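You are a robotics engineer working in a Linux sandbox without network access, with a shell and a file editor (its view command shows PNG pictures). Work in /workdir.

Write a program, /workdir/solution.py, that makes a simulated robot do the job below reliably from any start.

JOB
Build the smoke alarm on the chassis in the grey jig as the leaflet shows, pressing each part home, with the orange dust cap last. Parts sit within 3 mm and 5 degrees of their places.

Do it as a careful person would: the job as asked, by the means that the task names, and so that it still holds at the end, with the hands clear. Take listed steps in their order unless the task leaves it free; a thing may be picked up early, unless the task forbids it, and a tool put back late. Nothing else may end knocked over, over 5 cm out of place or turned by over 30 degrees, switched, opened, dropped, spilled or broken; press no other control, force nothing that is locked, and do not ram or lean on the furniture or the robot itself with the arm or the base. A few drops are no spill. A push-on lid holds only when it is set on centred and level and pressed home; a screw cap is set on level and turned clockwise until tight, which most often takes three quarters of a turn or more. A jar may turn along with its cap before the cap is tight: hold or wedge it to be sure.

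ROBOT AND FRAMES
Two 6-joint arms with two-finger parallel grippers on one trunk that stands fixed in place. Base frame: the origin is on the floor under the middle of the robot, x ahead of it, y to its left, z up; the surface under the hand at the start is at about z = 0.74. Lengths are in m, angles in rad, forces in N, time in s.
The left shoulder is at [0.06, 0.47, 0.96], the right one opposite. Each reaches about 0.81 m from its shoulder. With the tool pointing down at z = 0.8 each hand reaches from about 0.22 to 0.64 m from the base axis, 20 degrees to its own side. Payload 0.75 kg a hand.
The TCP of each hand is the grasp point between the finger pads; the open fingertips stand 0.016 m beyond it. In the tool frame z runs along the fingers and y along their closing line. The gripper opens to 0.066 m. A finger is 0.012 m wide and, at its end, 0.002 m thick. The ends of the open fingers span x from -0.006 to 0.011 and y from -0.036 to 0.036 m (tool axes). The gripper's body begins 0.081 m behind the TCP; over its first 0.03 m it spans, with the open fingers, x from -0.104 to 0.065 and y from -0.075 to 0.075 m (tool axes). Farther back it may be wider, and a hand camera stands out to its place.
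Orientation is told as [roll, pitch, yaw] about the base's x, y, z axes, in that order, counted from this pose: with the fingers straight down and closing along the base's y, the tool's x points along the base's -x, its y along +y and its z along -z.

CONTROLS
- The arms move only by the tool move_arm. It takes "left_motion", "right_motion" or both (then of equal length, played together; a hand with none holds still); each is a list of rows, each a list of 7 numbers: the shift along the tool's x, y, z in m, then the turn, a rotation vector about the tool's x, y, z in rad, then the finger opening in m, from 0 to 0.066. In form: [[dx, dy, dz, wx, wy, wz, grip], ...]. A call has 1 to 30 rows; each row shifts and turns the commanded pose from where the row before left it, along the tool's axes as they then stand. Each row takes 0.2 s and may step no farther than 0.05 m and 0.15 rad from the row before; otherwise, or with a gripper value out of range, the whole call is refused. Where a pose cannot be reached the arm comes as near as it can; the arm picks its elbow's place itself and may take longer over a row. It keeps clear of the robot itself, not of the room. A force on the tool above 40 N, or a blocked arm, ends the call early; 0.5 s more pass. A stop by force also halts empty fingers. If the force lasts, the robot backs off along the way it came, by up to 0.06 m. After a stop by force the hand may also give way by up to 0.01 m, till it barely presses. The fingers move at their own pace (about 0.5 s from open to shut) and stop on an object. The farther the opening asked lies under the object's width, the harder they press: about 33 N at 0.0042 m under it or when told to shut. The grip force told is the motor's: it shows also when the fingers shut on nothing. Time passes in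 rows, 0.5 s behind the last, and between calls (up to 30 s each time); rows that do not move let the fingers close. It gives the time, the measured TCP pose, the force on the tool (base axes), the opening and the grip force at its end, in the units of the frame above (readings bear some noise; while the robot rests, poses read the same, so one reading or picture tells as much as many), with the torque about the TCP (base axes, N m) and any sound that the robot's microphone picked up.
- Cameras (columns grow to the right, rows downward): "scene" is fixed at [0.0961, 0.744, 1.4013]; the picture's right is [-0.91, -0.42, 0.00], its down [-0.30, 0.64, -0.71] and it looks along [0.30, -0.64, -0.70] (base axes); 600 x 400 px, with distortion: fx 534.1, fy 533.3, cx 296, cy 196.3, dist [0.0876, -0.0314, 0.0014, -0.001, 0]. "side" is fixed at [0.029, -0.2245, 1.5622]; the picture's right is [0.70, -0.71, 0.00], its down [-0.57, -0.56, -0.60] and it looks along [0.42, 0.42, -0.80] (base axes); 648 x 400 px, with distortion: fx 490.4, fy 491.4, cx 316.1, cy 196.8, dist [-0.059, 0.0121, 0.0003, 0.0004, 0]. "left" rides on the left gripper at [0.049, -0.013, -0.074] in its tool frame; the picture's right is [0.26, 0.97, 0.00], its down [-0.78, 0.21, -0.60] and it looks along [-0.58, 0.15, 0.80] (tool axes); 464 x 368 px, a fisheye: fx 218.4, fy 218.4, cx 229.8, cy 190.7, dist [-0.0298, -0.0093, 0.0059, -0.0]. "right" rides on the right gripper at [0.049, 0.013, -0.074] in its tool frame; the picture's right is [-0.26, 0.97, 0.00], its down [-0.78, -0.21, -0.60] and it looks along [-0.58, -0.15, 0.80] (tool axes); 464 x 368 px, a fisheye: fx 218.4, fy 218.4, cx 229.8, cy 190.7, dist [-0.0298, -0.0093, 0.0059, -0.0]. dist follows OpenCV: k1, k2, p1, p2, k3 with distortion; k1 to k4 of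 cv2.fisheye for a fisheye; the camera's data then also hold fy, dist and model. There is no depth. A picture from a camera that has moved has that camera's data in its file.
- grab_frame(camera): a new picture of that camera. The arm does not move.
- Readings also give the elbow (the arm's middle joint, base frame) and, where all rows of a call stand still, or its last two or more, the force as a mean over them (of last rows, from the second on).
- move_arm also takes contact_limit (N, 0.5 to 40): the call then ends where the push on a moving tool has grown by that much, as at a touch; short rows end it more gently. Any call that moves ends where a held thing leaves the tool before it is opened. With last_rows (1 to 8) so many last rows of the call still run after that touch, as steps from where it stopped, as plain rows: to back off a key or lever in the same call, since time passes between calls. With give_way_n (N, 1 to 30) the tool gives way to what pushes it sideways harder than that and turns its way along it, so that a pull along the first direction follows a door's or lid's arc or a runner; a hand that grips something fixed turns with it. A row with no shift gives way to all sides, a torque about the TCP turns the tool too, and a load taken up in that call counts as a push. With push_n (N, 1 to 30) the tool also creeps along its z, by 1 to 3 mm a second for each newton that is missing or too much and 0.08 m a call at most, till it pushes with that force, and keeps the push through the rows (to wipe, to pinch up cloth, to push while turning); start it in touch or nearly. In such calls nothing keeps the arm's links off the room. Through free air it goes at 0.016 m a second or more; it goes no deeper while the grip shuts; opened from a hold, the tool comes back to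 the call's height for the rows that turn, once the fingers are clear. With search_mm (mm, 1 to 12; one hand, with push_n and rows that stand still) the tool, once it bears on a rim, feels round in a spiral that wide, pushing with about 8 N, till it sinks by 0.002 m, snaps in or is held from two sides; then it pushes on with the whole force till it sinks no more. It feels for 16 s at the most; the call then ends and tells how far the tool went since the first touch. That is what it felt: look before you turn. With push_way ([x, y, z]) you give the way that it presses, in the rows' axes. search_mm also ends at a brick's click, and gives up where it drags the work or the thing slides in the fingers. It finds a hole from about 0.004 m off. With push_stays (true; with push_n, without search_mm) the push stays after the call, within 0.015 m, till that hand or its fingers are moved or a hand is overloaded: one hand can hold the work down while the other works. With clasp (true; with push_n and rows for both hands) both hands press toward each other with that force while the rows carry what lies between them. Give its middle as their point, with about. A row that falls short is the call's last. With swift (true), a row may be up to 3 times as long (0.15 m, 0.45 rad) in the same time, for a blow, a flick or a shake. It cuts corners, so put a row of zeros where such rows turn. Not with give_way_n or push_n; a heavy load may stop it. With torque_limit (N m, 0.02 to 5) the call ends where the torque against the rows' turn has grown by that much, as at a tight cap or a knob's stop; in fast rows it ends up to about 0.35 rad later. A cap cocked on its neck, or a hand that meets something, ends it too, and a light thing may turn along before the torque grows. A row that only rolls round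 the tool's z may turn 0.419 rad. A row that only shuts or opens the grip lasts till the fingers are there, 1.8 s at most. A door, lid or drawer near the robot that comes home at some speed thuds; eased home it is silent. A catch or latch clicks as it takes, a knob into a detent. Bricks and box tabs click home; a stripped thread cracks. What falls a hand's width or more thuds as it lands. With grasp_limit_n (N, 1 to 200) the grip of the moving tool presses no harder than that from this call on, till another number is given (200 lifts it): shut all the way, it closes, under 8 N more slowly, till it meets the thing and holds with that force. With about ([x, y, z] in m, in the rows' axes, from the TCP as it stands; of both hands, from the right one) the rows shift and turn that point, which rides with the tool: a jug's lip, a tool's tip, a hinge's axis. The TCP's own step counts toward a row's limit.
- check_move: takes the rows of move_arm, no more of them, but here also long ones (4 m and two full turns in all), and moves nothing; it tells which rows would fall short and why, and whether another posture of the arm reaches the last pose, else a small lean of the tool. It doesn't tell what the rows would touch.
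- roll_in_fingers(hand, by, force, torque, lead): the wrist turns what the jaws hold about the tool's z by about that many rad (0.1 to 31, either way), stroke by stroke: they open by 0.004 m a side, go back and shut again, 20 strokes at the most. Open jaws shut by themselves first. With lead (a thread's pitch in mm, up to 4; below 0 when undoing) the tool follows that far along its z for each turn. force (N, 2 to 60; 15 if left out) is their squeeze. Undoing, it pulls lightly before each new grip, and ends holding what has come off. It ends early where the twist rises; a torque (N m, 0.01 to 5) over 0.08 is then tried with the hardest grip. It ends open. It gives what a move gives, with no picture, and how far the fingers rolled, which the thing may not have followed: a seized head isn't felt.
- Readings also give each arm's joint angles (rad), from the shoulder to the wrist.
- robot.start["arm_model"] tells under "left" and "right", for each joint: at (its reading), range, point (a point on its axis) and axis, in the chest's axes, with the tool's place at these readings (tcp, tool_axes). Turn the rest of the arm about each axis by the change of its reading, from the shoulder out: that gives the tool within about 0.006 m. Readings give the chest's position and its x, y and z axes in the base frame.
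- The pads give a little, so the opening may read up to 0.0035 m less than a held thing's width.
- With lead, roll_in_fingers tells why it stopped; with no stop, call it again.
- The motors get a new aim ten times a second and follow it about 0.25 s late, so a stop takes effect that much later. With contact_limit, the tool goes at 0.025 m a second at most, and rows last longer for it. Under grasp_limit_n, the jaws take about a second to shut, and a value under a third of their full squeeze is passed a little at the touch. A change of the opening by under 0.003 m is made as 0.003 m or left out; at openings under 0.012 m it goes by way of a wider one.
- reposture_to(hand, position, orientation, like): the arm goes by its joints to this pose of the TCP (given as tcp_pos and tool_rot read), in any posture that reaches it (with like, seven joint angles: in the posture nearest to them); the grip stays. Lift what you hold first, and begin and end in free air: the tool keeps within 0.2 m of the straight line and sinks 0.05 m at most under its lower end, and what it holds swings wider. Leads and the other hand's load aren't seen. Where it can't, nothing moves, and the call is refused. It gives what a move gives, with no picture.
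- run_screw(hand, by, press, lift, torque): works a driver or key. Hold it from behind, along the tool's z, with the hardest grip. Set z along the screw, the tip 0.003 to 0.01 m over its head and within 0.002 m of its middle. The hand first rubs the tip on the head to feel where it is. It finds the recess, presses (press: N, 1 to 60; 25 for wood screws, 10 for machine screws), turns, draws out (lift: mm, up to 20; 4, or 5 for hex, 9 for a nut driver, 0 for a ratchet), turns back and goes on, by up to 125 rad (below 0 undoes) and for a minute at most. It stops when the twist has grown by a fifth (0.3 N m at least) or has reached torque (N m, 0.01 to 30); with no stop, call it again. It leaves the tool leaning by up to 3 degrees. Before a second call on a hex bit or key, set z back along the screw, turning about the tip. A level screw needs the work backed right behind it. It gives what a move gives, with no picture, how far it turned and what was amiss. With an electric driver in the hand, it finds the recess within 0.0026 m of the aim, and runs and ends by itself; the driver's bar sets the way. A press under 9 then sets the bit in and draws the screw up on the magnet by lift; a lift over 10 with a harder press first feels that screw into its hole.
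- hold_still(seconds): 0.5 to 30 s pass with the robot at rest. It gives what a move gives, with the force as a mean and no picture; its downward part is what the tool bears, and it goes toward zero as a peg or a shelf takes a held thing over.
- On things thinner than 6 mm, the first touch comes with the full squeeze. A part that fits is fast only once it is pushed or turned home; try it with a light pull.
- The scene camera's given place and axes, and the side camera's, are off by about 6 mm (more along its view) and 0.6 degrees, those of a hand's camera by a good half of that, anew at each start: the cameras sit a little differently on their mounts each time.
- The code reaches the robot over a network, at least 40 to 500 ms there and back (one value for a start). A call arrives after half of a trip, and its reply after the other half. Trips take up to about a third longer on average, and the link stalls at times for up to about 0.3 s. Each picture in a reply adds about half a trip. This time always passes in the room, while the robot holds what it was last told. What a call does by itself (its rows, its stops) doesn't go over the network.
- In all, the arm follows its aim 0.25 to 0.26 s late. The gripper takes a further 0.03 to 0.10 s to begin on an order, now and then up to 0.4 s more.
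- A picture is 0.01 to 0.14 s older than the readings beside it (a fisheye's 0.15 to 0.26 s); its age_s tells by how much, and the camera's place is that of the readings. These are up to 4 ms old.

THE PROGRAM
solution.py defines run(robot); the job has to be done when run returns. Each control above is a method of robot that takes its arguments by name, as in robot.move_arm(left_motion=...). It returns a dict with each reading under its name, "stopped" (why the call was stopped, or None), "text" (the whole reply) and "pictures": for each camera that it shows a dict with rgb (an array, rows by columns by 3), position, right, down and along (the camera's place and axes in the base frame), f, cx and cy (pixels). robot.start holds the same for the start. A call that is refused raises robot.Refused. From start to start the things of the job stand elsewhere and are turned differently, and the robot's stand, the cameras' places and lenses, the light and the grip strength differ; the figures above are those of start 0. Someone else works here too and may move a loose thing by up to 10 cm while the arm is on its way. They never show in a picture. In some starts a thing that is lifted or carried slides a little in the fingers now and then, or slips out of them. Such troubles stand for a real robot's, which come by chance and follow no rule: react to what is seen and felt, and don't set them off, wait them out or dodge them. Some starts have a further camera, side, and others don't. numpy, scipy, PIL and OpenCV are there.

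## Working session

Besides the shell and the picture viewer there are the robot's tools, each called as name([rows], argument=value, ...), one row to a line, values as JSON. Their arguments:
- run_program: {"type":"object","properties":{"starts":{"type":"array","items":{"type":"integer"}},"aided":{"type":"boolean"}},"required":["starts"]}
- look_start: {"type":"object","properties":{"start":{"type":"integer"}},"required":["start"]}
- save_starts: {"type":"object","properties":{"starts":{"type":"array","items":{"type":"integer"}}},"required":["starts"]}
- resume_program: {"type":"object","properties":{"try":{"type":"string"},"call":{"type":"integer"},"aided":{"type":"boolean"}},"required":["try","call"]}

Start 0 reads:
time_s: 0.0
left_tcp_pos: [0.4063, 0.2332, 0.9818]
left_tool_rot: [0.012, 0.017, -0.004]
left_ft_force: [-0.1, -0.3, 0.4]
left_wrist_torque: [-0.03, -0.04, 0.02]
left_finger_gap: 0.0659
left_finger_force: 0.0
left_joint angles: [0.6, 0.239, 0.0, 1.518, 0.0, 1.407, 0.595]
left_elbow: [0.1668, 0.397, 1.2369]
right_tcp_pos: [0.3399, -0.0939, 1.0078]
right_tool_rot: [-0.016, 0.012, 0.005]
right_ft_force: [0.7, 0.8, -0.4]
right_wrist_torque: [0.0, 0.0, 0.03]
right_finger_gap: 0.0659
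right_finger_force: 0.0
right_joint angles: [0.93, 0.405, 0.0, 1.182, 0.0, 1.576, 0.925]
right_elbow: [0.1629, -0.3312, 1.2122]
chest position: [0.0, -0.0, 0.9598]
chest axes: [[1.0, 0.0, 0.0], [0.0, 1.0, 0.0], [0.0, 0.0, 1.0]]
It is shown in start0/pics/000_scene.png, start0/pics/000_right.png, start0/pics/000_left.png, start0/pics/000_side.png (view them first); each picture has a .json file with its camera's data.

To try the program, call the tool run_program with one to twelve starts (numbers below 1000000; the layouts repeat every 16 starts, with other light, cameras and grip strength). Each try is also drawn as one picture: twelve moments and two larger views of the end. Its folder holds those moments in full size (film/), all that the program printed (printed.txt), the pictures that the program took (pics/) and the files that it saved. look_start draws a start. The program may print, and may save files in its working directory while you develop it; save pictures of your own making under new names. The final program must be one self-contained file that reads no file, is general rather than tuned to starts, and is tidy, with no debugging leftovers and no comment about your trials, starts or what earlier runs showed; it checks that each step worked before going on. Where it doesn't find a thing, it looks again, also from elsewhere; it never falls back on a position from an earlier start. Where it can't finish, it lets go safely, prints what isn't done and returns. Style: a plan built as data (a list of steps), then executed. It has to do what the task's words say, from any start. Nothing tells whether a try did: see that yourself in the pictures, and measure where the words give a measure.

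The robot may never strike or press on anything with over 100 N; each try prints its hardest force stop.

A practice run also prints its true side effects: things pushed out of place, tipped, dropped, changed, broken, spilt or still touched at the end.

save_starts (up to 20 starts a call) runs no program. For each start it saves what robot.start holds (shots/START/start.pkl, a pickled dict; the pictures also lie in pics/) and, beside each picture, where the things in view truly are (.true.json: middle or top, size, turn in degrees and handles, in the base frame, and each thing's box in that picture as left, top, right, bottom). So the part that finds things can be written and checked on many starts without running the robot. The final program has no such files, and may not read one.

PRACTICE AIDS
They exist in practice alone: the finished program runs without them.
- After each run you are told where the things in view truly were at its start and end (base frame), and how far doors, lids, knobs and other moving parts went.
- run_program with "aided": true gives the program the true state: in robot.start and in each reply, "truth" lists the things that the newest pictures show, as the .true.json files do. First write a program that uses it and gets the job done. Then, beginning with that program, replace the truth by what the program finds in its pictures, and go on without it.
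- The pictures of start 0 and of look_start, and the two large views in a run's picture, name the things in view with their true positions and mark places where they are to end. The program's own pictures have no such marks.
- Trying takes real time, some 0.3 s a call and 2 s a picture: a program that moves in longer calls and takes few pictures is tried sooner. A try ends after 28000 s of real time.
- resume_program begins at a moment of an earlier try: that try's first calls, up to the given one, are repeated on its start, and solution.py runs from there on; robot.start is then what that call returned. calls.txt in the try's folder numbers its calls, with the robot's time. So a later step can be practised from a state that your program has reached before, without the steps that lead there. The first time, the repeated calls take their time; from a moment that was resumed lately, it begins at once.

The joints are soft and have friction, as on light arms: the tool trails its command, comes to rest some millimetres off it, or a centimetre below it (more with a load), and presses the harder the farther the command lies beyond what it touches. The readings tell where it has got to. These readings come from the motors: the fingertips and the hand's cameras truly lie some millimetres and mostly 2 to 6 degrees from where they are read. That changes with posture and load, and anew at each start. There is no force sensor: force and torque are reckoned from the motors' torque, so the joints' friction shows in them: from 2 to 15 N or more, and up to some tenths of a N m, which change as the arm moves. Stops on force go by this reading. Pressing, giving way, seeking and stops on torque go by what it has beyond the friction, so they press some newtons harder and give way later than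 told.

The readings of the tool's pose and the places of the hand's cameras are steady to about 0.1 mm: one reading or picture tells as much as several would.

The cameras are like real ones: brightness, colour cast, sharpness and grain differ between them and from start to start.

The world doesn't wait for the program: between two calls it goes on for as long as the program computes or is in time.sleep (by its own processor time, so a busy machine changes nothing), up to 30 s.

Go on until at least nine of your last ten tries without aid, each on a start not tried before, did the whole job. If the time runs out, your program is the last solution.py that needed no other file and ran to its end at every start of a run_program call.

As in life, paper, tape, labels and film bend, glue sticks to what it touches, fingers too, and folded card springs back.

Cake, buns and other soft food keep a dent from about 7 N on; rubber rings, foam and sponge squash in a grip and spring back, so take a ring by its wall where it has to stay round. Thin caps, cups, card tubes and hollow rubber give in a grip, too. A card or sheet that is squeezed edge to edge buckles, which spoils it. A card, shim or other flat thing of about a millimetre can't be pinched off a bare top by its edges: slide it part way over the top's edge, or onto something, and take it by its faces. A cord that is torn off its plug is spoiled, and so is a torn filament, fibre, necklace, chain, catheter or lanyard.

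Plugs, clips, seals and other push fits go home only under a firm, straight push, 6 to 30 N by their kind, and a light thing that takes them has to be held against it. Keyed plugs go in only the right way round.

```bash
cd /workdir; ls -laR . | head -50; for f in start0/pics/*.json; do echo $f; cat $f; echo; done; nproc; free -g; python3 -c "import cv2, scipy, numpy; print(cv2.__version__, scipy.__version__, numpy.__version__)"
```

```text
.:
total 16
drwxr-xr-x  4 agent agent 4096 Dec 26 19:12 .
drwxr-xr-x 22 root  root  4096 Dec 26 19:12 ..
drwxr-xr-x  2 agent agent 4096 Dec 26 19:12 pics
drwxr-xr-x  3 agent agent 4096 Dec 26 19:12 start0

./pics:
total 8
drwxr-xr-x 2 agent agent 4096 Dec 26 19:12 .
drwxr-xr-x 4 agent agent 4096 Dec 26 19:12 ..

./start0:
total 12
drwxr-xr-x 3 agent agent 4096 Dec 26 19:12 .
drwxr-xr-x 4 agent agent 4096 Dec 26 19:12 ..
drwxr-xr-x 2 agent agent 4096 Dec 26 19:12 pics

./start0/pics:
total 1256
drwxr-xr-x 2 agent agent   4096 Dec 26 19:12 .
drwxr-xr-x 3 agent agent   4096 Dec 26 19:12 ..
-rw-r--r-- 1 agent agent    268 Jan  1  1970 000_left.json
-rw-r--r-- 1 agent agent 267561 Jan  1  1970 000_left.png
-rw-r--r-- 1 agent agent    275 Jan  1  1970 000_right.json
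-rw-r--r-- 1 agent agent 213296 Jan  1  1970 000_right.png
-rw-r--r-- 1 agent agent    276 Jan  1  1970 000_scene.json
-rw-r--r-- 1 agent agent 358502 Jan  1  1970 000_scene.png
-rw-r--r-- 1 agent agent    271 Jan  1  1970 000_side.json
-rw-r--r-- 1 agent agent 413664 Jan  1  1970 000_side.png
start0/pics/000_left.json
{"position": [0.3593, 0.22, 1.0555], "right": [-0.2523, 0.9675, 0.0168], "down": [0.7871, 0.1951, 0.5853], "along": [0.563, 0.161, -0.8106], "f": 218.4, "cx": 229.8, "cy": 190.7, "fy": 218.4, "dist": [-0.0298, -0.0093, 0.0059, -0.0], "model": "fisheye", "age_s": 0.19}
start0/pics/000_right.json
{"position": [0.2926, -0.0795, 1.0816], "right": [0.2515, 0.9677, -0.0187], "down": [0.7836, -0.1922, 0.5907], "along": [0.568, -0.1632, -0.8066], "f": 218.4, "cx": 229.8, "cy": 190.7, "fy": 218.4, "dist": [-0.0298, -0.0093, 0.0059, -0.0], "model": "fisheye", "age_s": 0.225}
start0/pics/000_scene.json
{"position": [0.0961, 0.744, 1.4013], "right": [-0.9068, -0.4216, 0.0], "down": [-0.2968, 0.6385, -0.7101], "along": [0.2994, -0.6439, -0.7041], "f": 534.1, "cx": 296.0, "cy": 196.3, "fy": 533.3, "dist": [0.0876, -0.0314, 0.0014, -0.001, 0], "model": "radial", "age_s": 0.089}
start0/pics/000_side.json
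{"position": [0.029, -0.2245, 1.5622], "right": [0.704, -0.7102, 0.0], "down": [-0.5699, -0.565, -0.5966], "along": [0.4237, 0.42, -0.8026], "f": 490.4, "cx": 316.1, "cy": 196.8, "fy": 491.4, "dist": [-0.059, 0.0121, 0.0003, 0.0004, 0], "model": "radial", "age_s": 0.038}
2
               total        used        free      shared  buff/cache   available
Mem:               3           0           3           0           0           3
Swap:              0           0           0
4.12.0 1.16.1 2.3.5
```

View /workdir/start0/pics/000_scene.png

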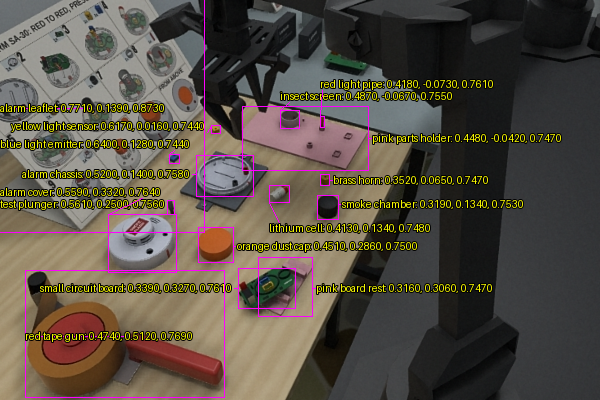

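View /workdir/start0/pics/000_right.png

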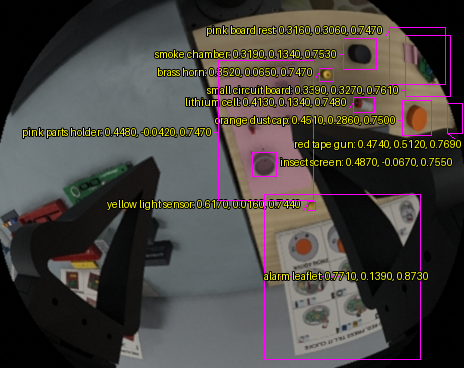

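View /workdir/start0/pics/000_left.png

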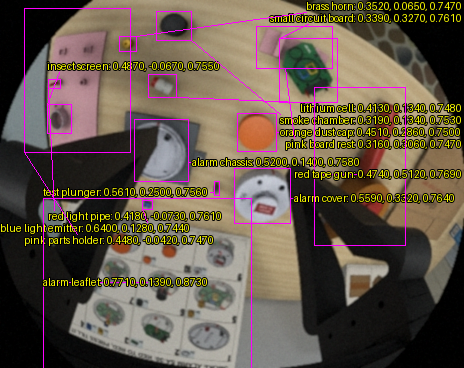

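View /workdir/start0/pics/000_side.png

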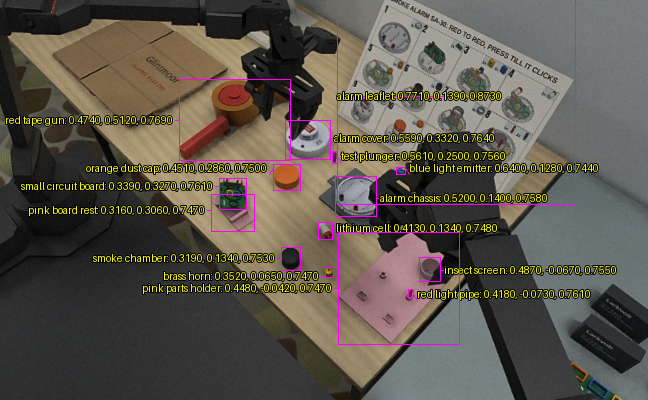

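save_starts(starts=[0,1,2,3,4,5,6,7,8,9,10,11,12,13,14,15])

```text
shots/0: start.pkl, pics/000_scene.true.json, pics/000_right.true.json, pics/000_left.true.json, pics/000_side.true.json
shots/1: start.pkl, pics/000_scene.true.json, pics/000_right.true.json, pics/000_left.true.json, pics/000_side.true.json
shots/2: start.pkl, pics/000_scene.true.json, pics/000_right.true.json, pics/000_left.true.json, pics/000_side.true.json
shots/3: start.pkl, pics/000_scene.true.json, pics/000_right.true.json, pics/000_left.true.json, pics/000_side.true.json
shots/4: start.pkl, pics/000_scene.true.json, pics/000_right.true.json, pics/000_left.true.json, pics/000_side.true.json
shots/5: start.pkl, pics/000_scene.true.json, pics/000_right.true.json, pics/000_left.true.json, pics/000_side.true.json
shots/6: start.pkl, pics/000_scene.true.json, pics/000_right.true.json, pics/000_left.true.json, pics/000_side.true.json
shots/7: start.pkl, pics/000_scene.true.json, pics/000_right.true.json, pics/000_left.true.json, pics/000_side.true.json
shots/8: start.pkl, pics/000_scene.true.json, pics/000_right.true.json, pics/000_left.true.json, pics/000_side.true.json
shots/9: start.pkl, pics/000_scene.true.json, pics/000_right.true.json, pics/000_left.true.json, pics/000_side.true.json
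shots/10: start.pkl, pics/000_scene.true.json, pics/000_right.true.json, pics/000_left.true.json, pics/000_side.true.json
shots/11: start.pkl, pics/000_scene.true.json, pics/000_right.true.json, pics/000_left.true.json, pics/000_side.true.json
shots/12: start.pkl, pics/000_scene.true.json, pics/000_right.true.json, pics/000_left.true.json, pics/000_side.true.json
shots/13: start.pkl, pics/000_scene.true.json, pics/000_right.true.json, pics/000_left.true.json, pics/000_side.true.json
shots/14: start.pkl, pics/000_scene.true.json, pics/000_right.true.json, pics/000_left.true.json, pics/000_side.true.json
shots/15: start.pkl, pics/000_scene.true.json, pics/000_right.true.json, pics/000_left.true.json, pics/000_side.true.json
```

```bash
cd /workdir; ls shots/0/pics; python3 -c "
import json
d=json.load(open('shots/0/pics/000_scene.true.json'))
print(type(d))
for t in (d if isinstance(d,list) else d.items()): print(t)
import pickle
s=pickle.load(open('shots/0/start.pkl','rb'))
for k,v in s.items():
    if k=='pictures': print(k,{c:{a:(b.shape if hasattr(b,'shape') and a=='rgb' else b) for a,b in p.items()} for c,p in v.items()})
    else: print(k,v)
"; pip list 2>/dev/null | head -60
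```

```text
000_left.json
000_left.png
000_left.true.json
000_right.json
000_right.png
000_right.true.json
000_scene.json
000_scene.png
000_scene.true.json
000_side.json
000_side.png
000_side.true.json
<class 'dict'>
('time_s', 0.0)
('things', [{'name': 'insect screen', 'centre': [0.487, -0.067, 0.755], 'size': [0.038, 0.038, 0.019], 'yaw': -20.0, 'tilt': 0, 'foot_top_z': [0.746, 0.765], 'box': [280, 110, 299, 128]}, {'name': 'test plunger', 'centre': [0.561, 0.25, 0.756], 'size': [0.009, 0.009, 0.032], 'yaw': -94.0, 'tilt': 0, 'foot_top_z': [0.74, 0.772], 'box': [167, 200, 174, 214]}, {'name': 'red light pipe', 'centre': [0.418, -0.073, 0.761], 'size': [0.006, 0.006, 0.031], 'yaw': 90.0, 'tilt': 0, 'foot_top_z': [0.746, 0.777], 'box': [320, 116, 324, 127]}, {'name': 'small circuit board', 'centre': [0.339, 0.327, 0.761], 'size': [0.082, 0.055, 0.015], 'yaw': -125.0, 'tilt': 21, 'foot_top_z': [0.738, 0.784], 'box': [238, 268, 295, 308]}, {'name': 'blue light emitter', 'centre': [0.64, 0.128, 0.744], 'size': [0.012, 0.008, 0.016], 'yaw': -4.0, 'tilt': 90, 'foot_top_z': [0.74, 0.748], 'box': [169, 154, 179, 163]}, {'name': 'yellow light sensor', 'centre': [0.617, 0.016, 0.744], 'size': [0.012, 0.008, 0.016], 'yaw': -122.0, 'tilt': 90, 'foot_top_z': [0.74, 0.748], 'box': [211, 125, 220, 133]}, {'name': 'lithium cell', 'centre': [0.413, 0.134, 0.748], 'size': [0.016, 0.034, 0.016], 'yaw': 162.0, 'tilt': 0, 'foot_top_z': [0.74, 0.756], 'box': [269, 185, 289, 202]}, {'name': 'brass horn', 'centre': [0.352, 0.065, 0.747], 'size': [0.016, 0.016, 0.014], 'yaw': 142.0, 'tilt': 0, 'foot_top_z': [0.74, 0.754], 'box': [320, 174, 329, 185]}, {'name': 'smoke chamber', 'centre': [0.319, 0.134, 0.753], 'size': [0.034, 0.034, 0.026], 'yaw': -5.0, 'tilt': 0, 'foot_top_z': [0.74, 0.766], 'box':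 [317, 195, 338, 219]}, {'name': 'alarm cover', 'centre': [0.559, 0.332, 0.764], 'size': [0.101, 0.101, 0.049], 'yaw': -91.0, 'tilt': 0, 'foot_top_z': [0.74, 0.789], 'box': [108, 214, 176, 272]}, {'name': 'orange dust cap', 'centre': [0.451, 0.286, 0.75], 'size': [0.054, 0.054, 0.021], 'yaw': -119.0, 'tilt': 0, 'foot_top_z': [0.74, 0.761], 'box': [198, 227, 233, 262]}, {'name': 'pink board rest', 'centre': [0.316, 0.306, 0.747], 'size': [0.1, 0.04, 0.014], 'yaw': -94.0, 'tilt': 0, 'foot_top_z': [0.74, 0.754], 'box': [258, 257, 312, 316]}, {'name': 'alarm chassis', 'centre': [0.52, 0.14, 0.758], 'size': [0.101, 0.101, 0.021], 'yaw': -90.0, 'tilt': 0, 'foot_top_z': [0.748, 0.769], 'box': [196, 155, 253, 196]}, {'name': 'pink parts holder', 'centre': [0.448, -0.042, 0.747], 'size': [0.124, 0.236, 0.015], 'yaw': -90.0, 'tilt': 0, 'foot_top_z': [0.74, 0.755], 'box': [242, 106, 368, 170]}, {'name': 'red tape gun', 'centre': [0.474, 0.512, 0.769], 'size': [0.307, 0.125, 0.058], 'yaw': 5.0, 'tilt': 0, 'foot_top_z': [0.74, 0.798], 'handles': [[0.382, 0.487, 0.769]], 'box': [25, 270, 224, 397]}, {'name': 'alarm leaflet', 'centre': [0.771, 0.139, 0.873], 'size': [0.42, 0.193, 0.265], 'yaw': -89.0, 'tilt': 0, 'foot_top_z': [0.74, 1.005], 'box': [-21, -12, 204, 232]}])
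stopped None
text time_s: 0.0
left_tcp_pos: [0.4063, 0.2332, 0.9818]
left_tool_rot: [0.012, 0.017, -0.004]
left_ft_force: [-0.1, -0.3, 0.4]
left_wrist_torque: [-0.03, -0.04, 0.02]
left_finger_gap: 0.0659
left_finger_force: 0.0
left_joint angles: [0.6, 0.239, 0.0, 1.518, 0.0, 1.407, 0.595]
left_elbow: [0.1668, 0.397, 1.2369]
right_tcp_pos: [0.3399, -0.0939, 1.0078]
right_tool_rot: [-0.016, 0.012, 0.005]
right_ft_force: [0.7, 0.8, -0.4]
right_wrist_torque: [0.0, 0.0, 0.03]
right_finger_gap: 0.0659
right_finger_force: 0.0
right_joint angles: [0.93, 0.405, 0.0, 1.182, 0.0, 1.576, 0.925]
right_elbow: [0.1629, -0.3312, 1.2122]
chest position: [0.0, -0.0, 0.9598]
chest axes: [[1.0, 0.0, 0.0], [0.0, 1.0, 0.0], [0.0, 0.0, 1.0]]
time_s 0.0
left_tcp_pos [0.4063, 0.2332, 0.9818]
left_tool_rot [0.012, 0.017, -0.004]
left_ft_force [-0.1, -0.3, 0.4]
left_wrist_torque [-0.03, -0.04, 0.02]
left_finger_gap 0.0659
left_finger_force 0.0
left_joint angles [0.6, 0.239, 0.0, 1.518, 0.0, 1.407, 0.595]
left_elbow [0.1668, 0.397, 1.2369]
right_tcp_pos [0.3399, -0.0939, 1.0078]
right_tool_rot [-0.016, 0.012, 0.005]
right_ft_force [0.7, 0.8, -0.4]
right_wrist_torque [0.0, 0.0, 0.03]
right_finger_gap 0.0659
right_finger_force 0.0
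right_joint angles [0.93, 0.405, 0.0, 1.182, 0.0, 1.576, 0.925]
right_elbow [0.1629, -0.3312, 1.2122]
chest position [0.0, -0.0, 0.9598]
chest axes [[1.0, 0.0, 0.0], [0.0, 1.0, 0.0], [0.0, 0.0, 1.0]]
pictures {'scene': {'position': array([0.0961, 0.744 , 1.4013]), 'right': array([-0.9068, -0.4216,  0.    ]), 'down': array([-0.2968,  0.6385, -0.7101]), 'along': array([ 0.2994, -0.6439, -0.7041]), 'f': 534.1, 'cx': 296.0, 'cy': 196.3, 'fy': 533.3, 'dist': array([ 0.0876, -0.0314,  0.0014, -0.001 ,  0.    ]), 'model': 'radial', 'age_s': 0.089, 'rgb': (400, 600, 3)}, 'right': {'position': array([ 0.2926, -0.0795,  1.0816]), 'right': array([ 0.2515,  0.9677, -0.0187]), 'down': array([ 0.7836, -0.1922,  0.5907]), 'along': array([ 0.568 , -0.1632, -0.8066]), 'f': 218.4, 'cx': 229.8, 'cy': 190.7, 'fy': 218.4, 'dist': array([-0.0298, -0.0093,  0.0059, -0.    ]), 'model': 'fisheye', 'age_s': 0.225, 'rgb': (368, 464, 3)}, 'left': {'position': array([0.3593, 0.22  , 1.0555]), 'right': array([-0.2523,  0.9675,  0.0168]), 'down': array([0.7871, 0.1951, 0.5853]), 'along': array([ 0.563 ,  0.161 , -0.8106]), 'f': 218.4, 'cx': 229.8, 'cy': 190.7, 'fy': 218.4, 'dist': array([-0.0298, -0.0093,  0.0059, -0.    ]), 'model': 'fisheye', 'age_s': 0.19, 'rgb': (368, 464, 3)}, 'side': {'position': array([ 0.029 , -0.2245,  1.5622]), 'right': array([ 0.704 , -0.7102,  0.    ]), 'down': array([-0.5699, -0.565 , -0.5966]), 'along': array([ 0.4237,  0.42  , -0.8026]), 'f': 490.4, 'cx': 316.1, 'cy': 196.8, 'fy': 491.4, 'dist': array([-0.059 ,  0.0121,  0.0003,  0.0004,  0.    ]), 'model': 'radial', 'age_s': 0.038, 'rgb': (400, 648, 3)}}
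arm_model {'left': {'at': [0.59952, 0.23981, 0.0, 1.51791, 0.0, 1.40621, 0.59533], 'range': [[-3.05433, 3.05433], [-1.81514, 1.22173], [0.0, 0.0], [0.03491, 3.10669], [-3.05433, 3.05433], [-1.8326, 2.19911], [-3.05433, 3.05433]], 'point': [[0.06, 0.47, -0.048], [0.06, 0.47, 0.0], [0.06, 0.47, 0.0], [0.1666, 0.3971, 0.2773], [0.3288, 0.2862, 0.2401], [0.4099, 0.2308, 0.2215], [0.408, 0.2321, 0.1168]], 'axis': [[0.0, 0.0, -1.0], [0.5643, 0.8256, 0.0], [0.0, 0.0, 0.0], [0.5643, 0.8256, 0.0], [-0.8112, 0.5545, 0.186], [0.5643, 0.8256, 0.0], [0.0186, -0.0127, 0.9997]], 'slides': [False, False, False, False, False, False, False], 'tcp': [0.4063, 0.2333, 0.0218], 'tool_axes': [[-0.9998, 0.0033, 0.0178], [0.0036, 0.9999, 0.0126], [-0.0178, 0.0127, -0.9998]]}, 'right': {'at': [0.93113, 0.40527, 0.0, 1.18141, 0.0007, 1.57551, 0.92555], 'range': [[-3.05433, 3.05433], [-1.81514, 1.22173], [0.0, 0.0], [0.03491, 3.10669], [-3.05433, 3.05433], [-1.8326, 2.19911], [-3.05433, 3.05433]], 'point': [[0.06, -0.47, -0.0481], [0.06, -0.47, 0.0], [0.06, -0.47, 0.0], [0.1633, -0.3312, 0.2522], [0.2827, -0.1707, 0.249], [0.3423, -0.0905, 0.2474], [0.341, -0.0922, 0.1427]], 'axis': [[0.0, 0.0, 1.0], [-0.8023, 0.5969, 0.0], [0.0, 0.0, 0.0], [-0.8023, 0.5969, 0.0], [0.5969, 0.8022, -0.016], [-0.8023, 0.5969, 0.0006], [-0.0128, -0.0162, -0.9998]], 'slides': [False, False, False, False, False, False, False], 'tcp': [0.3399, -0.0938, 0.0477], 'tool_axes': [[-0.9999, -0.0046, 0.0121], [-0.0048, 0.9999, -0.0161], [-0.0121, -0.0162, -0.9998]]}}
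```

```bash
cd /workdir; mkdir -p v; cat > mont.py <<'E'
import pickle, cv2, numpy as np, sys
def load(i): return pickle.load(open(f'shots/{i}/start.pkl','rb'))
for i in range(16):
    s=load(i); print(i,{c:(p['rgb'].shape, np.round(p['position'],2).tolist(), p['f']) for c,p in s['pictures'].items() if c in('scene','side')}, s['left_tcp_pos'], s['right_tcp_pos'], s['pictures']['left']['rgb'].shape,s['pictures']['left']['f'])
s=load(0)
im=s['pictures']['side']['rgb'][0:220,360:590]
cv2.imwrite('v/a.png',cv2.resize(im[:,:,::-1],None,fx=5,fy=5,interpolation=cv2.INTER_CUBIC))
E
python3 mont.py
```

```text
0 {'scene': ((400, 600, 3), [0.1, 0.74, 1.4], 534.1), 'side': ((400, 648, 3), [0.03, -0.22, 1.56], 490.4)} [0.4063, 0.2332, 0.9818] [0.3399, -0.0939, 1.0078] (368, 464, 3) 218.4
1 {'scene': ((400, 600, 3), [0.21, 0.77, 1.35], 534.1), 'side': ((400, 648, 3), [0.7, -0.4, 1.49], 511.5)} [0.3665, 0.1998, 0.9921] [0.2733, -0.0933, 1.0528] (368, 464, 3) 218.4
2 {'scene': ((400, 600, 3), [0.77, -0.31, 1.58], 463.3), 'side': ((400, 648, 3), [-0.31, 0.91, 2.03], 514.1)} [0.3497, 0.0351, 0.9547] [0.3986, -0.2668, 1.0522] (368, 464, 3) 218.4
3 {'scene': ((400, 600, 3), [0.34, -0.57, 1.35], 519.7), 'side': ((400, 648, 3), [0.18, 0.86, 1.32], 514.1)} [0.3194, 0.152, 1.0511] [0.3332, -0.1157, 1.0029] (368, 464, 3) 218.4
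4 {'scene': ((400, 600, 3), [0.81, -0.42, 1.55], 419.9), 'side': ((400, 648, 3), [-0.01, -1.02, 2.06], 514.1)} [0.2771, 0.0836, 1.0746] [0.3576, -0.2172, 1.0283] (368, 464, 3) 218.4
5 {'scene': ((400, 600, 3), [0.07, -0.43, 1.59], 504.9), 'side': ((400, 648, 3), [0.16, 0.64, 1.54], 514.1)} [0.3133, 0.1646, 1.0435] [0.4294, -0.2375, 0.9834] (368, 464, 3) 218.4
6 {'scene': ((400, 600, 3), [0.15, 0.74, 1.35], 522.5), 'side': ((400, 648, 3), [0.56, -0.56, 1.35], 471.8)} [0.3294, 0.13, 1.0226] [0.3248, -0.1392, 1.0088] (368, 464, 3) 218.4
7 {'scene': ((400, 600, 3), [0.14, 0.77, 1.4], 518.3), 'side': ((400, 648, 3), [0.54, -0.54, 1.39], 514.1)} [0.3127, 0.1659, 1.0556] [0.3386, -0.0971, 1.0205] (368, 464, 3) 218.4
8 {'scene': ((400, 600, 3), [0.04, -0.43, 1.57], 467.9), 'side': ((400, 648, 3), [0.58, 0.38, 1.57], 462.1)} [0.2794, 0.0766, 1.0638] [0.4543, -0.3131, 1.007] (368, 464, 3) 218.4
9 {'scene': ((400, 600, 3), [0.3, 0.7, 1.35], 516.9), 'side': ((400, 648, 3), [0.14, -0.78, 1.34], 514.1)} [0.285, 0.0483, 1.0688] [0.3389, -0.3106, 0.9845] (368, 464, 3) 218.4
10 {'scene': ((400, 600, 3), [-0.18, -0.43, 1.36], 506.0), 'side': ((400, 648, 3), [0.16, 0.73, 1.36], 514.1)} [0.3849, 0.1611, 0.9827] [0.3706, -0.1913, 0.9804] (368, 464, 3) 218.4
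11 {'scene': ((400, 600, 3), [-0.09, -0.41, 1.31], 534.1), 'side': ((400, 648, 3), [0.09, 0.71, 1.3], 462.0)} [0.2604, 0.1291, 1.0828] [0.3335, -0.1146, 1.0242] (368, 464, 3) 218.4
12 {'scene': ((400, 600, 3), [0.08, 0.74, 1.41], 522.4), 'side': ((400, 648, 3), [-0.19, 1.28, 1.86], 514.1)} [0.3013, 0.1873, 1.0756] [0.345, -0.0664, 0.9833] (368, 464, 3) 218.4
13 {'scene': ((400, 600, 3), [0.01, 0.8, 1.34], 520.8), 'side': ((400, 648, 3), [0.41, -0.59, 1.33], 506.5)} [0.3605, 0.2675, 0.9938] [0.3483, -0.0426, 0.9845] (368, 464, 3) 218.4
14 {'scene': ((400, 600, 3), [0.65, -0.34, 1.58], 498.3), 'side': ((400, 648, 3), [0.02, -0.53, 1.86], 514.1)} [0.3272, 0.1331, 0.9885] [0.3213, -0.1468, 1.0502] (368, 464, 3) 218.4
15 {'scene': ((400, 600, 3), [0.19, 0.78, 1.34], 485.4), 'side': ((400, 648, 3), [0.51, -0.53, 1.34], 500.7)} [0.3644, 0.2043, 0.9983] [0.3299, -0.125, 1.0338] (368, 464, 3) 218.4
```

View /workdir/v/a.png

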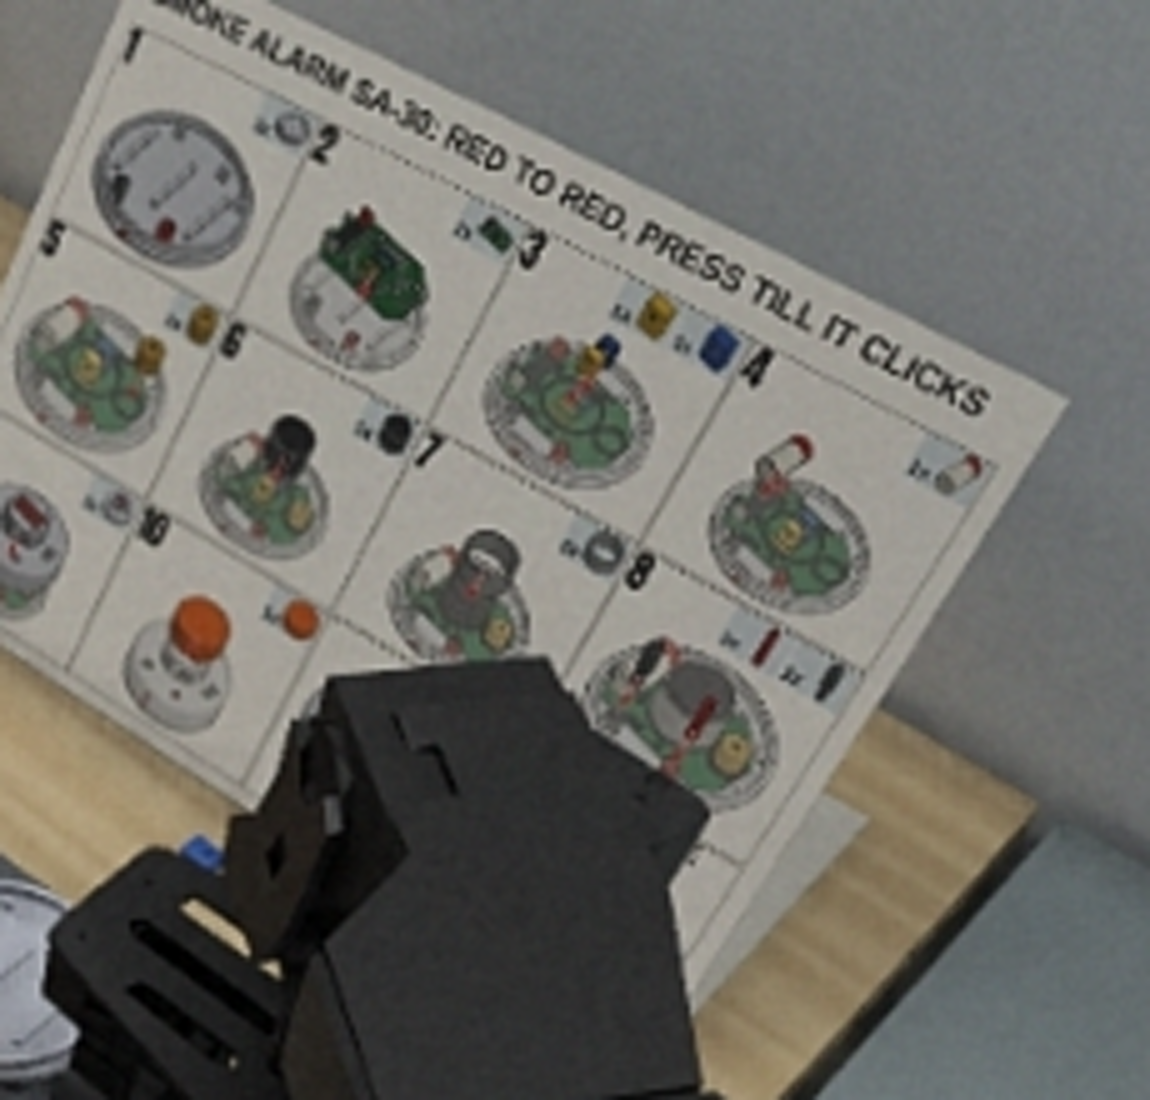

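```bash
cd /workdir; cat > tr.py <<'E'
import json,glob,pickle,numpy as np
def things(i):
    o={}
    for c in ('scene','side','left','right'):
        try: d=json.load(open(f'shots/{i}/pics/000_{c}.true.json'))
        except FileNotFoundError: continue
        for t in d['things']: o.setdefault(t['name'],t)
    return o
def load(i): return pickle.load(open(f'shots/{i}/start.pkl','rb'))
E
python3 - <<'E'
from tr import *
names=['alarm chassis','small circuit board','pink board rest','yellow light sensor','blue light emitter','lithium cell','brass horn','smoke chamber','insect screen','red light pipe','test plunger','alarm cover','orange dust cap','pink parts holder','alarm leaflet']
T=[things(i) for i in range(16)]
for n in names:
    print(n, {tuple(t[n]['size']) for t in T if n in t})
    print('  '+' | '.join(f"{i}:{t[n]['centre'][0]*1000:.0f},{t[n]['centre'][1]*1000:.0f},{(t[n]['centre'][2]-t['pink parts holder']['foot_top_z'][0])*1000:.0f} y{t[n]['yaw']:.0f} t{t[n]['tilt']}" if n in t else f'{i}:--' for i,t in enumerate(T)))
print([t['pink parts holder']['foot_top_z'][0] for t in T])
print([[k for k in t if k not in names] for t in T])
E
```

```text
alarm chassis {(0.101, 0.101, 0.021)}
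  0:520,140,18 y-90 t0 | 1:470,90,18 y-90 t0 | 2:470,-10,18 y-90 t0 | 3:520,140,18 y-90 t0 | 4:520,-60,18 y-90 t0 | 5:-- | 6:470,90,18 y-90 t0 | 7:470,90,18 y-90 t0 | 8:520,-60,18 y-90 t0 | 9:520,-60,18 y-90 t0 | 10:520,40,18 y-90 t0 | 11:470,90,18 y-90 t0 | 12:520,140,18 y-90 t0 | 13:520,140,18 y-90 t0 | 14:520,40,18 y-90 t0 | 15:470,90,18 y-90 t0
small circuit board {(0.082, 0.055, 0.015)}
  0:339,327,21 y-125 t21 | 1:349,-43,22 y-154 t5 | 2:348,13,7 y161 t0 | 3:596,382,7 y-22 t0 | 4:343,7,15 y-76 t11 | 5:282,258,21 y-109 t0 | 6:324,24,11 y-12 t6 | 7:292,177,18 y157 t15 | 8:307,-42,7 y-97 t0 | 9:346,-25,7 y162 t0 | 10:326,193,18 y18 t15 | 11:361,302,7 y97 t0 | 12:313,281,21 y-80 t0 | 13:342,131,7 y173 t0 | 14:281,216,20 y96 t17 | 15:374,331,7 y87 t0
pink board rest {(0.1, 0.04, 0.014)}
  0:316,306,7 y-94 t0 | 1:275,220,7 y-90 t0 | 2:275,120,7 y-90 t0 | 3:325,270,7 y-90 t0 | 4:329,68,7 y-86 t0 | 5:282,257,7 y-109 t0 | 6:275,220,7 y-90 t0 | 7:261,206,7 y-53 t0 | 8:325,70,7 y-90 t0 | 9:325,70,7 y-90 t0 | 10:291,184,7 y-102 t0 | 11:275,220,7 y-90 t0 | 12:313,280,7 y-80 t0 | 13:325,270,7 y-90 t0 | 14:289,180,7 y-98 t0 | 15:275,220,7 y-90 t0
yellow light sensor {(0.012, 0.008, 0.016)}
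  0:617,16,4 y-122 t90 | 1:414,-142,4 y-172 t90 | 2:601,69,4 y-77 t90 | 3:500,1,10 y12 t90 | 4:409,-127,4 y142 t90 | 5:374,186,4 y36 t90 | 6:457,-40,10 y164 t90 | 7:510,-18,4 y96 t90 | 8:299,-206,4 y99 t90 | 9:429,-307,4 y-55 t90 | 10:286,-89,4 y133 t90 | 11:236,113,4 y38 t90 | 12:372,93,4 y174 t90 | 13:419,124,4 y-101 t90 | 14:324,-15,4 y-64 t90 | 15:547,-86,10 y93 t90
blue light emitter {(0.012, 0.008, 0.016)}
  0:640,128,4 y-4 t90 | 1:274,-4,6 y-14 t90 | 2:403,-221,9 y-12 t141 | 3:300,-70,4 y-42 t90 | 4:309,-100,4 y30 t90 | 5:561,27,4 y20 t90 | 6:550,-8,4 y28 t90 | 7:281,54,4 y106 t90 | 8:387,-35,4 y148 t90 | 9:372,-126,4 y142 t90 | 10:269,-176,4 y14 t90 | 11:337,198,4 y124 t90 | 12:294,-3,4 y-126 t90 | 13:419,302,4 y-99 t90 | 14:383,76,4 y-34 t90 | 15:530,-57,10 y-64 t90
lithium cell {(0.016, 0.034, 0.016)}
  0:413,134,8 y162 t0 | 1:572,-53,8 y172 t0 | 2:585,-72,8 y-30 t0 | 3:374,-92,11 y136 t121 | 4:543,-232,14 y-13 t0 | 5:350,61,8 y-17 t0 | 6:471,1,15 y0 t2 | 7:289,-74,14 y-77 t0 | 8:380,-313,8 y89 t91 | 9:685,-217,8 y77 t0 | 10:546,-58,14 y121 t0 | 11:373,123,8 y-81 t0 | 12:297,139,8 y21 t0 | 13:281,-40,8 y41 t0 | 14:380,-109,14 y-65 t119 | 15:566,106,8 y-3 t0
brass horn {(0.016, 0.016, 0.014)}
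  0:352,65,7 y142 t0 | 1:353,148,7 y-163 t0 | 2:595,-145,7 y-63 t0 | 3:635,151,7 y-180 t0 | 4:553,59,7 y96 t0 | 5:326,-8,13 y7 t0 | 6:359,107,7 y-12 t0 | 7:567,133,7 y129 t0 | 8:326,-136,8 y85 t91 | 9:329,-190,13 y12 t0 | 10:618,75,7 y62 t0 | 11:564,156,7 y-35 t0 | 12:517,54,10 y-88 t37 | 13:434,-104,7 y82 t0 | 14:532,-154,13 y-166 t0 | 15:258,49,7 y156 t0
smoke chamber {(0.034, 0.034, 0.026)}
  0:319,134,13 y-5 t0 | 1:473,-13,19 y-103 t0 | 2:272,-161,19 y160 t0 | 3:445,-41,19 y83 t0 | 4:604,150,13 y23 t0 | 5:277,-109,19 y-5 t0 | 6:435,-155,13 y-5 t0 | 7:360,-115,19 y-123 t0 | 8:414,22,13 y180 t0 | 9:288,-134,13 y174 t0 | 10:312,53,13 y18 t0 | 11:581,40,13 y174 t0 | 12:489,252,13 y-56 t0 | 13:603,-74,13 y162 t0 | 14:604,-153,13 y-64 t0 | 15:558,53,13 y-173 t0
insect screen {(0.038, 0.038, 0.019)}
  0:487,-67,15 y-20 t0 | 1:451,-83,15 y-74 t0 | 2:321,-105,15 y-165 t0 | 3:377,-3,15 y108 t0 | 4:611,-170,9 y-157 t0 | 5:444,-149,9 y-123 t0 | 6:546,-111,9 y131 t0 | 7:343,82,9 y36 t0 | 8:632,-163,9 y74 t0 | 9:358,-296,12 y130 t9 | 10:408,67,9 y-135 t0 | 11:496,-142,13 y157 t13 | 12:562,-88,13 y127 t11 | 13:411,15,15 y156 t0 | 14:391,13,9 y141 t0 | 15:326,34,9 y-166 t0
red light pipe {(0.006, 0.006, 0.031)}
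  0:418,-73,21 y90 t0 | 1:363,-105,21 y93 t0 | 2:351,-184,21 y87 t0 | 3:410,-46,21 y90 t0 | 4:410,-246,21 y90 t0 | 5:360,-96,21 y90 t0 | 6:360,-96,21 y90 t0 | 7:303,-106,21 y90 t0 | 8:422,-230,21 y84 t0 | 9:410,-246,21 y90 t0 | 10:410,-146,21 y90 t0 | 11:390,-99,21 y89 t0 | 12:417,-49,21 y90 t0 | 13:410,-46,21 y90 t0 | 14:407,-155,21 y95 t0 | 15:406,-105,21 y89 t0
test plunger {(0.009, 0.009, 0.032)}
  0:561,250,16 y-94 t0 | 1:358,116,16 y150 t0 | 2:600,-211,16 y-39 t0 | 3:616,-84,16 y58 t0 | 4:395,201,16 y-142 t0 | 5:391,-67,22 y-104 t0 | 6:494,-108,22 y148 t0 | 7:473,-89,16 y177 t0 | 8:397,-93,16 y-58 t0 | 9:426,66,16 y-115 t0 | 10:375,-159,22 y106 t0 | 11:320,118,16 y27 t0 | 12:416,384,16 y168 t0 | 13:436,225,16 y157 t0 | 14:414,-182,22 y-102 t0 | 15:357,141,16 y50 t0
alarm cover {(0.101, 0.101, 0.049)}
  0:559,332,24 y-91 t0 | 1:501,235,24 y-119 t0 | 2:454,165,24 y-171 t0 | 3:464,299,24 y81 t0 | 4:505,164,24 y-89 t0 | 5:475,271,24 y28 t0 | 6:423,304,24 y-82 t0 | 7:520,260,24 y-66 t0 | 8:577,119,24 y178 t0 | 9:522,134,24 y64 t0 | 10:590,214,24 y-89 t0 | 11:547,242,24 y-86 t0 | 12:544,360,24 y10 t0 | 13:528,314,24 y147 t0 | 14:563,219,24 y-10 t0 | 15:503,245,24 y-52 t0
orange dust cap {(0.054, 0.054, 0.021)}
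  0:451,286,10 y-119 t0 | 1:349,227,10 y94 t0 | 2:345,149,10 y109 t0 | 3:326,162,10 y-92 t0 | 4:442,51,10 y82 t0 | 5:288,119,10 y2 t0 | 6:373,182,10 y-171 t0 | 7:384,333,10 y-53 t0 | 8:395,96,10 y-74 t0 | 9:338,190,10 y-178 t0 | 10:436,227,10 y-136 t0 | 11:306,56,10 y18 t0 | 12:407,230,10 y-111 t0 | 13:364,375,10 y103 t0 | 14:380,208,10 y42 t0 | 15:381,216,10 y-95 t0
pink parts holder {(0.124, 0.236, 0.015)}
  0:448,-42,7 y-90 t0 | 1:392,-72,7 y-87 t0 | 2:382,-154,7 y-93 t0 | 3:440,-15,7 y-90 t0 | 4:440,-215,7 y-90 t0 | 5:390,-65,7 y-90 t0 | 6:390,-65,7 y-90 t0 | 7:332,-75,7 y-90 t0 | 8:455,-202,7 y-96 t0 | 9:440,-215,7 y-90 t0 | 10:440,-115,7 y-90 t0 | 11:421,-68,7 y-91 t0 | 12:447,-18,7 y-90 t0 | 13:440,-15,7 y-90 t0 | 14:434,-122,7 y-85 t0 | 15:437,-75,7 y-91 t0
alarm leaflet {(0.42, 0.193, 0.265)}
  0:771,139,133 y-89 t0 | 1:707,173,133 y-93 t0 | 2:732,21,133 y-93 t0 | 3:-- | 4:-- | 5:-- | 6:698,125,133 y-90 t0 | 7:-- | 8:-- | 9:-- | 10:-- | 11:-- | 12:-- | 13:766,194,133 y-90 t0 | 14:-- | 15:707,66,133 y-94 t0
[0.74, 0.74, 0.74, 0.74, 0.74, 0.74, 0.74, 0.74, 0.74, 0.74, 0.74, 0.74, 0.74, 0.74, 0.74, 0.74]
[['red tape gun'], ['red tape gun'], ['red tape gun'], ['main circuit board', 'dark board rest'], ['red tape gun'], ['standby battery', 'main circuit board'], ['main circuit board'], ['red tape gun'], ['standby battery', 'main circuit board'], ['main circuit board', 'dark board rest'], ['red tape gun', 'main circuit board'], ['standby battery', 'main circuit board'], ['main circuit board', 'standby battery'], ['red tape gun'], ['red tape gun'], ['red tape gun']]
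```

```bash
cd /workdir; python3 - <<'E'
from tr import *
import cv2
for g in range(4):
    rows=[]
    for i in range(g*4,g*4+4):
        s=load(i)
        a=np.hstack([s['pictures']['scene']['rgb'],s['pictures']['side']['rgb'],cv2.copyMakeBorder(s['pictures']['left']['rgb'],0,32,0,0,0)])[:,:,::-1].copy()
        cv2.putText(a,str(i),(5,25),0,1,(0,255,255),2)
        rows.append(a)
    cv2.imwrite(f'v/m{g}.png',np.vstack(rows))
E
```

```text
(no output)
```

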